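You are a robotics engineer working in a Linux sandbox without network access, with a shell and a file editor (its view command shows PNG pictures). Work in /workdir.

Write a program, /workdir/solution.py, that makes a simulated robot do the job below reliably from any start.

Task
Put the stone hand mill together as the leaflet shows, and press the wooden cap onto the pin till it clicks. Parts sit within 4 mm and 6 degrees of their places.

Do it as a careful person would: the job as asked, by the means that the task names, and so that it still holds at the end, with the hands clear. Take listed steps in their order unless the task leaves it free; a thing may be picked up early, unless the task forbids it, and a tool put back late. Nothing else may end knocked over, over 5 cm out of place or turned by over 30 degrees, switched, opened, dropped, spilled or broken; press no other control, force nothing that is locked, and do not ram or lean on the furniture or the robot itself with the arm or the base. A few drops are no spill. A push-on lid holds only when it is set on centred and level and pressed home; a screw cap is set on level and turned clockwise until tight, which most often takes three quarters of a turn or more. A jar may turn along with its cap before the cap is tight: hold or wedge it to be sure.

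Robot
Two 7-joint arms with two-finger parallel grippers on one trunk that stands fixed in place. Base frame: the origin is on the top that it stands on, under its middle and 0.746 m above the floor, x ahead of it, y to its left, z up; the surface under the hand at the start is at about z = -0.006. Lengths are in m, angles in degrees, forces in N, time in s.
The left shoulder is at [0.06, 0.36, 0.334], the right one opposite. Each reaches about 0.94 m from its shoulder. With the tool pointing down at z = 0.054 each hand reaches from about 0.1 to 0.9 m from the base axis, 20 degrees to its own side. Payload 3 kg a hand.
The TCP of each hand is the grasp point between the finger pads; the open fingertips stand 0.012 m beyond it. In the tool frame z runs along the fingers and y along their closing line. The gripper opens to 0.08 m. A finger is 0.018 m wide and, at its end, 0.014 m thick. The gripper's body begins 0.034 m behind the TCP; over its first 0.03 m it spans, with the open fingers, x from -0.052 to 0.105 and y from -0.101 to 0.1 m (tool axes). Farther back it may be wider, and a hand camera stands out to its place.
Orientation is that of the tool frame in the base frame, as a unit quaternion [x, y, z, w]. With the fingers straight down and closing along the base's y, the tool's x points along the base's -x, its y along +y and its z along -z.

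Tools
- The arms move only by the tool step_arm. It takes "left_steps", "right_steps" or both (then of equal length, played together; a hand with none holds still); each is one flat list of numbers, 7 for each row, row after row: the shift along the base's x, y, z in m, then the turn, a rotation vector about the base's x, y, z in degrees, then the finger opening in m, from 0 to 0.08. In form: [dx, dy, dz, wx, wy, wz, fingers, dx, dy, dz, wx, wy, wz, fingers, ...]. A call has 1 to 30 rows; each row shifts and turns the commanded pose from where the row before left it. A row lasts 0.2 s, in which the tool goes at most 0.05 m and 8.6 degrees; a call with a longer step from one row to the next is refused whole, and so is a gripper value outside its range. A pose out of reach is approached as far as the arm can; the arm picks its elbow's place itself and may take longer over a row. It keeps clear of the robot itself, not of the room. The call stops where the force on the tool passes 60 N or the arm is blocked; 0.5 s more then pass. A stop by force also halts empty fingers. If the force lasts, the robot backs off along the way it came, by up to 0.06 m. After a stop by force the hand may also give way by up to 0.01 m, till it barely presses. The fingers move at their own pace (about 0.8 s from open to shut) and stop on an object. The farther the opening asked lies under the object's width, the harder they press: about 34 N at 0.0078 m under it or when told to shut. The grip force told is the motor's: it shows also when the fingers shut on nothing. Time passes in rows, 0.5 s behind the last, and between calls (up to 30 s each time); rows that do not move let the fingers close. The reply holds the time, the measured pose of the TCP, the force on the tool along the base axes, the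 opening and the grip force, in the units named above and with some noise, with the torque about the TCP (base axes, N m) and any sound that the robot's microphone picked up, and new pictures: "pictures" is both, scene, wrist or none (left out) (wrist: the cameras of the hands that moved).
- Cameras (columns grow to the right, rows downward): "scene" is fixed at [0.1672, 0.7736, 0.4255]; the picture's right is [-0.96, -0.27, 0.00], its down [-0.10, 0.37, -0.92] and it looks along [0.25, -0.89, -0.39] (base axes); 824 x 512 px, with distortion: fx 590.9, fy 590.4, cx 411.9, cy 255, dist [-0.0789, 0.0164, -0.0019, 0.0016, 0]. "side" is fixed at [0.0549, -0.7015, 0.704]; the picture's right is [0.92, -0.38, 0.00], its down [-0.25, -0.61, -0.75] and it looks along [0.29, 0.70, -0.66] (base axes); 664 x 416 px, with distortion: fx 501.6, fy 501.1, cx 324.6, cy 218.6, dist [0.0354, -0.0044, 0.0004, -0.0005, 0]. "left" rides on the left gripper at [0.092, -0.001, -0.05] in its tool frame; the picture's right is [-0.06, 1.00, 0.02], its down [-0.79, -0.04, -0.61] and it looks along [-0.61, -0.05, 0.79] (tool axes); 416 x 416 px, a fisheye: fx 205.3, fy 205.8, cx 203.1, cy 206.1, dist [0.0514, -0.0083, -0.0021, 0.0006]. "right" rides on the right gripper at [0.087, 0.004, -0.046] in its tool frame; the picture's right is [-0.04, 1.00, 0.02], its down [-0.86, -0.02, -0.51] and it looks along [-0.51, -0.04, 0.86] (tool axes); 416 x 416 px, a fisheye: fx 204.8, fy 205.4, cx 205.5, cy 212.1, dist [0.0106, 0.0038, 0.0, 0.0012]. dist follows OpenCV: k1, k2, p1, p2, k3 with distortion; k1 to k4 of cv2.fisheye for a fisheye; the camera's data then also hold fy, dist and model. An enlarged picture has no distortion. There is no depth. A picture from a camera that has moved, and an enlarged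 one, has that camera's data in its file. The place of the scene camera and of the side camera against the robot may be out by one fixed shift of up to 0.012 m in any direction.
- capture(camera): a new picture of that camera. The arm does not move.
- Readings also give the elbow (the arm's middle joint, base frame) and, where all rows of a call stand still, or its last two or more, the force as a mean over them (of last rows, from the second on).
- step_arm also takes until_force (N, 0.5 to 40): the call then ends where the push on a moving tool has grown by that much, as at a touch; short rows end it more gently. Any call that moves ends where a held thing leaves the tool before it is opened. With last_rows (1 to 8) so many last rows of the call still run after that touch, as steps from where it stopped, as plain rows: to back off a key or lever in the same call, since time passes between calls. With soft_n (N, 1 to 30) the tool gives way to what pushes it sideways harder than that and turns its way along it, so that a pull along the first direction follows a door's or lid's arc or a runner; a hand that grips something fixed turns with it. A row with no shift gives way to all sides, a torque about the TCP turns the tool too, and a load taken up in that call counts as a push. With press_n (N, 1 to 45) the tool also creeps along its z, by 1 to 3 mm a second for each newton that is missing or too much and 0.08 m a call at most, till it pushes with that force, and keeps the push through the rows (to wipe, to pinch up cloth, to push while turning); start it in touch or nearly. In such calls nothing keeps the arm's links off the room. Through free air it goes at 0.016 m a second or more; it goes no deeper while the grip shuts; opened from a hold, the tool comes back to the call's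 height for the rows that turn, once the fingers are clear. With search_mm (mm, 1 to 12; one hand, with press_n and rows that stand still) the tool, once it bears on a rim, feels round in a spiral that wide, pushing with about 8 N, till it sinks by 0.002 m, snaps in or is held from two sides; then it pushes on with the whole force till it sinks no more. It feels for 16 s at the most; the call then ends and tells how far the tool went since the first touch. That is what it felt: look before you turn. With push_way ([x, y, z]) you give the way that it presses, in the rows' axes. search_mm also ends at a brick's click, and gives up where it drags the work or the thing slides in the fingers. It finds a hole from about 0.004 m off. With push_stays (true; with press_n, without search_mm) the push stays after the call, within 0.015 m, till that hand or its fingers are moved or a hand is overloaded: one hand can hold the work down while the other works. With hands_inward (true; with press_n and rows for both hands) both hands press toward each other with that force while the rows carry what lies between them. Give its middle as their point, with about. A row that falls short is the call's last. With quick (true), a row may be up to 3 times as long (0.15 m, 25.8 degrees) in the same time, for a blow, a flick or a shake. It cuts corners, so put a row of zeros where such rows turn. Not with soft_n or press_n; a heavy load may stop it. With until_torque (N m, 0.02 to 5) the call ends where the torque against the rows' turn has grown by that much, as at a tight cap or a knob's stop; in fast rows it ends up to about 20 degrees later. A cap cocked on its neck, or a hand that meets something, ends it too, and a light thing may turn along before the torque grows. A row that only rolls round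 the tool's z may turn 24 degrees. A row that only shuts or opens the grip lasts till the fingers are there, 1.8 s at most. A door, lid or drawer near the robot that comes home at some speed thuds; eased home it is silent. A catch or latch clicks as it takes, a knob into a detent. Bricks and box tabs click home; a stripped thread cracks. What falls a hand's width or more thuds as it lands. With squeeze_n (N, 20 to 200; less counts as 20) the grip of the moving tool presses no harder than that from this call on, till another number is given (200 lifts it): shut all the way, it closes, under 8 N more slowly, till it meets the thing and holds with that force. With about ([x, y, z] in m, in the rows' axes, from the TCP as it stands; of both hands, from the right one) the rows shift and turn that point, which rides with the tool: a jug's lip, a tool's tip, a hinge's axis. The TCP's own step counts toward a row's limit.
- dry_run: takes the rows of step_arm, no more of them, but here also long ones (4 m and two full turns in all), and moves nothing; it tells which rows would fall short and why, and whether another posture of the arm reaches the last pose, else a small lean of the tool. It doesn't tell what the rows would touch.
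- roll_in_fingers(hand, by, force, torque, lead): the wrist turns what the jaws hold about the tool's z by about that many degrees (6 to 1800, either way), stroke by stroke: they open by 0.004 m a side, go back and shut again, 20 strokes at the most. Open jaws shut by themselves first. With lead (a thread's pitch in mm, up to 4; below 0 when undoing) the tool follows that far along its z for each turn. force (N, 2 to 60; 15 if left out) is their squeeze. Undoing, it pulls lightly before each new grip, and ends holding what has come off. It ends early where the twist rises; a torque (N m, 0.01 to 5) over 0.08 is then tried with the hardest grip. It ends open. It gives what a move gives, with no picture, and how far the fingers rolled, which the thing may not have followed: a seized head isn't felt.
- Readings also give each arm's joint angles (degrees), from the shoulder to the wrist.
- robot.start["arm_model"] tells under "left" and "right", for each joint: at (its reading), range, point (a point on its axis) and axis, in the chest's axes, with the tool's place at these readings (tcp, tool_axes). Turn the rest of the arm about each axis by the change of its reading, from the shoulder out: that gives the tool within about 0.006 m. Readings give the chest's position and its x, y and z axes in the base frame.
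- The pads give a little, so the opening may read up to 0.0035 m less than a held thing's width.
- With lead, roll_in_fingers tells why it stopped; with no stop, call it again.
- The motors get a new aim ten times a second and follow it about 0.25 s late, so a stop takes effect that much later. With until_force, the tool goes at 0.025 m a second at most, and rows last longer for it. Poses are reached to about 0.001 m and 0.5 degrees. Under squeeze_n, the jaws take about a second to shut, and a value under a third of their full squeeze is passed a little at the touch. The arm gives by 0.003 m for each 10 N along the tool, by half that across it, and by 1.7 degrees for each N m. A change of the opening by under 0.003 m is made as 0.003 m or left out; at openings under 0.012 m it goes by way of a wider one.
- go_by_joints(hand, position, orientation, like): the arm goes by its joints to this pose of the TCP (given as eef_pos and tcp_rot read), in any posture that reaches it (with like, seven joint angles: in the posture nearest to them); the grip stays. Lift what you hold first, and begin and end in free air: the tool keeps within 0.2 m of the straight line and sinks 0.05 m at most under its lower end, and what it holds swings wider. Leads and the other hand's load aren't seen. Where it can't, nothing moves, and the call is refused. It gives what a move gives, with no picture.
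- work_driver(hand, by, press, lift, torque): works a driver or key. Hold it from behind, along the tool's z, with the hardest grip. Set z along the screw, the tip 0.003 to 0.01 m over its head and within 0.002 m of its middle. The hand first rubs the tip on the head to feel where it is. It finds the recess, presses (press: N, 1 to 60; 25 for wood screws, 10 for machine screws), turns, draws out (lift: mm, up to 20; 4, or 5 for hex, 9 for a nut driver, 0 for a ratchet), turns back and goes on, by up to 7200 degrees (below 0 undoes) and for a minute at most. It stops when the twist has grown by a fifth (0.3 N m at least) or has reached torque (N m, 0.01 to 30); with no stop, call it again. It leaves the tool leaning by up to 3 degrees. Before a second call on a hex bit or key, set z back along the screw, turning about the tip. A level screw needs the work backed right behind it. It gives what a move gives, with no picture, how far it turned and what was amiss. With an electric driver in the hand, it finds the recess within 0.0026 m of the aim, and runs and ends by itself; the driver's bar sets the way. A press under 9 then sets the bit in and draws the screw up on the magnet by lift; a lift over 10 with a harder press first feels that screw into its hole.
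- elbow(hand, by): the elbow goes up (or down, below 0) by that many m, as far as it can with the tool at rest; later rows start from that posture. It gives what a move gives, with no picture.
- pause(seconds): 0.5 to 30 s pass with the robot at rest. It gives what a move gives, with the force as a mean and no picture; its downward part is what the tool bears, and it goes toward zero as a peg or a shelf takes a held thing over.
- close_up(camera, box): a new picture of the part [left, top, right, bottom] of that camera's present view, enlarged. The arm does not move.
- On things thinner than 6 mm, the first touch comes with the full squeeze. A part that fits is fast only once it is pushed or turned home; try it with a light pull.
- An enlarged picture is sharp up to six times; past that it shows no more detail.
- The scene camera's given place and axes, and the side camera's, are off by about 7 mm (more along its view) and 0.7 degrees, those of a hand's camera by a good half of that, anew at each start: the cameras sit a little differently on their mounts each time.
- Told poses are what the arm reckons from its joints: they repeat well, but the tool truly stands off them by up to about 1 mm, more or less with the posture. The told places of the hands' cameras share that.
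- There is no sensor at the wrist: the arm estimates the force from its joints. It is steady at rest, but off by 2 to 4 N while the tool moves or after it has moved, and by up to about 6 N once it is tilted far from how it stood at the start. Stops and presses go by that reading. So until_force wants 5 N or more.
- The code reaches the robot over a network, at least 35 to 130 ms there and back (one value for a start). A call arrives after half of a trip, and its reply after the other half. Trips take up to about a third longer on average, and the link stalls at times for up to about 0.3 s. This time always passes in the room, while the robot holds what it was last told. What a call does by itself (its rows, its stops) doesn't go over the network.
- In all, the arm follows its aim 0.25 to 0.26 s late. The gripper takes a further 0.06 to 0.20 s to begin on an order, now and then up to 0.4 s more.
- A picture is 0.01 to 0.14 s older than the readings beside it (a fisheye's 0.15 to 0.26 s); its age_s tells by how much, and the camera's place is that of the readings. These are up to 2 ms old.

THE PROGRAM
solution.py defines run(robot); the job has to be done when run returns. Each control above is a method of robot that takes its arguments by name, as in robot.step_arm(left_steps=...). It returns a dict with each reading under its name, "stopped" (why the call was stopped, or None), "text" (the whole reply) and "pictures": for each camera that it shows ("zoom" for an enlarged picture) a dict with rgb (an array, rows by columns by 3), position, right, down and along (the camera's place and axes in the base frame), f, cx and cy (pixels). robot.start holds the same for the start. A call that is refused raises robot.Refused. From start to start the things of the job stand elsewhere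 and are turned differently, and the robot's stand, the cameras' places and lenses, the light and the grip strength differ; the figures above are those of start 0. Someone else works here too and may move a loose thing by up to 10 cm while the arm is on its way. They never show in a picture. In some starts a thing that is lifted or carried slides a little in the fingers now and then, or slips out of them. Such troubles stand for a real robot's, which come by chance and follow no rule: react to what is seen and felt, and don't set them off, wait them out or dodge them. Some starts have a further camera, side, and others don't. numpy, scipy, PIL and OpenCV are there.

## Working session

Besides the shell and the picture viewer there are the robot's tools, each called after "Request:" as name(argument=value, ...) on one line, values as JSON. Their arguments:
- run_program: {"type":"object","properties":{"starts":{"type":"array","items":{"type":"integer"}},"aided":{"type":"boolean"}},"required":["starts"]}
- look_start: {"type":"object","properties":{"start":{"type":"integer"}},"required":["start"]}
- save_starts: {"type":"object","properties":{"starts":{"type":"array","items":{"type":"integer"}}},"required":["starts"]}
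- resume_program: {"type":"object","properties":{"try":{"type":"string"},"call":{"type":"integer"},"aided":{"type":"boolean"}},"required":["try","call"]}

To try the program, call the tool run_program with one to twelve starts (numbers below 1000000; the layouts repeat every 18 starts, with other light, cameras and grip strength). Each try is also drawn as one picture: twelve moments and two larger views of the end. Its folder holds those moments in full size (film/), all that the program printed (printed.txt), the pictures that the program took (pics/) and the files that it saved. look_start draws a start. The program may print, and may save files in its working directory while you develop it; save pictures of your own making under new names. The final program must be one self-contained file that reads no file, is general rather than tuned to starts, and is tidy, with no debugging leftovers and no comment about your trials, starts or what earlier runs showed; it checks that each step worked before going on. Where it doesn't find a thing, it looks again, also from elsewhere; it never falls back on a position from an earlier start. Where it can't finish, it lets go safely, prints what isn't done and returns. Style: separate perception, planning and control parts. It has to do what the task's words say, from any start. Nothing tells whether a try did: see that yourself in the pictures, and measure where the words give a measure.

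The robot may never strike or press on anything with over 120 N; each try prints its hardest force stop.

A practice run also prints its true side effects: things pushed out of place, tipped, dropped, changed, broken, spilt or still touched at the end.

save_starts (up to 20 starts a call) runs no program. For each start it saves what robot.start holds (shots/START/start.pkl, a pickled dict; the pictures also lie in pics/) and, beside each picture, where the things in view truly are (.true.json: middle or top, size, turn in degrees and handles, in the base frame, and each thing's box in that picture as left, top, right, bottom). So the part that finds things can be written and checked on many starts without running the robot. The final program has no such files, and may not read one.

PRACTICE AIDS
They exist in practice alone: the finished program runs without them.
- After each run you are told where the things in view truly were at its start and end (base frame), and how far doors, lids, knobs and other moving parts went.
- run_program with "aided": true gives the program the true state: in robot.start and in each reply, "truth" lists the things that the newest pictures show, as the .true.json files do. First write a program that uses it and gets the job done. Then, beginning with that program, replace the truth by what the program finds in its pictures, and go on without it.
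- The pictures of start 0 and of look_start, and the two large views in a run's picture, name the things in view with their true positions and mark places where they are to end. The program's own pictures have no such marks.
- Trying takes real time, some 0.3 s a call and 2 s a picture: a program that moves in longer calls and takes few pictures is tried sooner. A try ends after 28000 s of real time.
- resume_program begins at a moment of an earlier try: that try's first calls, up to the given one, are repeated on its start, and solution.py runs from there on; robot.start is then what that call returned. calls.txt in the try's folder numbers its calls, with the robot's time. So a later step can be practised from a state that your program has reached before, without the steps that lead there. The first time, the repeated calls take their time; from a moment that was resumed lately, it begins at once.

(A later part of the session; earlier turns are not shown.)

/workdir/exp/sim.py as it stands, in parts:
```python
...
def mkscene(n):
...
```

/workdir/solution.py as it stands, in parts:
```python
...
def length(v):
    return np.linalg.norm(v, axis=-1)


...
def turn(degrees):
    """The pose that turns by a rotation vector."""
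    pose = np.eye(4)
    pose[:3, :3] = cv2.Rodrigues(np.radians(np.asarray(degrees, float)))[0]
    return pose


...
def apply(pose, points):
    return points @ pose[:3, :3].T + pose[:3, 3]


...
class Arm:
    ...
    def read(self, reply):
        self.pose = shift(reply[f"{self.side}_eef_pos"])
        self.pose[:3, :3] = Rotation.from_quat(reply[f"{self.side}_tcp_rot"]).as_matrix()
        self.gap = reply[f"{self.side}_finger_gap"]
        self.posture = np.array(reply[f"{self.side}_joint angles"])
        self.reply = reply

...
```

```bash
cd /workdir && cat > tmp/verify.py <<'E'
import sys; sys.argv=sys.argv[:1]
exec(open('exp/sim.py').read().split("if __name__")[0])
# base, pin, stone(+yaw), bridge(+yaw), handle, cap  (mm)
D={192:[(320,50,23),(320,50,60),(319,51,60,-132),(320,50,74,48),(356,18,98),(320,50,95)],
193:[(265,31,20),(264,31,56),(263,31,57,-120),(264,31,70,60),(304,7,94),(264,31,91)],
194:[(284,18,20),(284,18,57),(285,18,58,-119),(284,18,71,60),(328,-6,96),(284,18,92)],
195:[(317,39,19),(317,39,55),(318,38,55,48),(317,39,68,-132),(283,69,91),(317,39,87)],
196:[(324,64,23),(324,65,61),(323,65,61,59),(324,64,75,59),(280,91,100),(324,65,96)],
197:[(281,-225,24),(281,-225,61),(281,-224,62,150),(281,-225,76,-30),(256,-267,101),(281,-224,98)],
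198:[(261,-5,23),(261,-5,60),(261,-4,60,75),(261,-5,74,76),(213,9,98),(261,-5,94)],
199:[(354,97,28),(354,98,66),(354,96,66,46),(354,97,80,-134),(318,131,105),(354,98,102)],
200:[(312,54,24),(311,54,64),(312,55,64,77),(311,54,80,-103),(260,67,106),(311,54,103)],
201:[(248,14,26),(248,14,62),(247,14,62,-104),(248,14,75,-103),(294,3,99),(248,14,96)],
202:[(278,121,20),(279,121,58),(279,121,58,87),(278,120,72,87),(230,123,97),(279,121,92)],
203:[(278,-1,28),(278,-1,68),(277,0,68,63),(278,-1,83,63),(230,24,110),(278,-1,105)]}
for n,(b,p,s,br,h,c) in D.items():
    k=mkscene(n%18).scale; o=np.array(b,float)-29*k*Z
    e=lambda x,z,xy=0*Z: round(float(length(np.array(x[:3])-o-z*k*Z-xy)),1)
    print(n,f'size {k:.2f}','pin',e(p,34+32.8),'stone',e(s,67),'bridge',e(br,72+8.85),'cap',e(c,34+56.6+11),'handle',e(h,60+46,apply(turn(s[3]*Z),50*k*Y)),'bridge skew',abs((br[3]-s[3]+90)%180-90))
E
python3 tmp/verify.py; cmp solution.py tmp/final_v15.py && echo final-unchanged; grep -n -i -E "open\(|pickle|truth|start [0-9]|trial|debug" solution.py; grep -n "print(" solution.py
```

```text
192 size 0.98 pin 0.1 stone 1.4 bridge 0.4 cap 1.1 handle 0.7 bridge skew 0
193 size 0.96 pin 1.1 stone 2.0 bridge 1.0 cap 1.5 handle 2.7 bridge skew 0
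194 size 0.98 pin 0.1 stone 1.2 bridge 0.1 cap 0.8 handle 1.2 bridge skew 1
195 size 0.93 pin 0.9 stone 1.6 bridge 0.9 cap 0.6 handle 1.3 bridge skew 0
196 size 1.00 pin 1.1 stone 1.4 bridge 0.4 cap 1.2 handle 2.0 bridge skew 0
197 size 1.00 pin 1.0 stone 1.0 bridge 0.1 cap 1.5 handle 1.6 bridge skew 0
198 size 0.98 pin 0.1 stone 1.0 bridge 0.1 cap 0.2 handle 1.5 bridge skew 1
199 size 1.00 pin 1.1 stone 1.0 bridge 0.4 cap 2.0 handle 0.7 bridge skew 0
200 size 1.08 pin 1.2 stone 1.3 bridge 1.0 cap 1.3 handle 1.3 bridge skew 0
201 size 0.95 pin 0.0 stone 1.0 bridge 0.4 cap 0.9 handle 0.7 bridge skew 1
202 size 1.00 pin 1.1 stone 1.0 bridge 1.1 cap 1.0 handle 1.8 bridge skew 0
203 size 1.07 pin 0.3 stone 1.5 bridge 0.3 cap 0.4 handle 0.9 bridge skew 0
final-unchanged
2330:                print(f"Trouble: {trouble}.")
2340:            print(f"Trouble: {trouble}.")
2344:            print(f"Not done: the {kind} is not home.")
2346:            print("Not done: the cap was not heard to click.")
2348:            print("The mill is assembled.")
```

View /workdir/runs/077_start194/film.png

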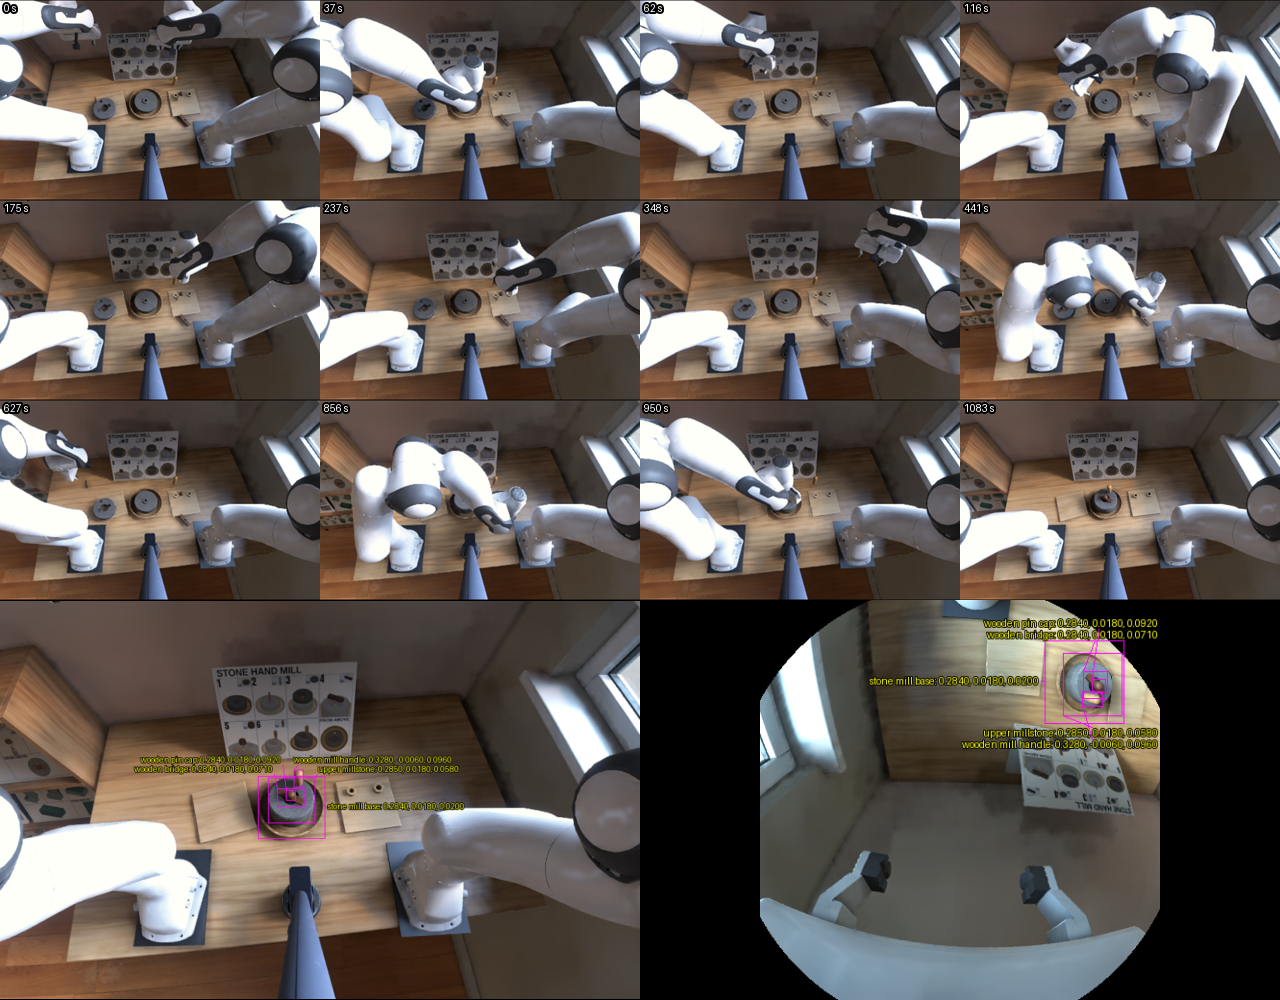

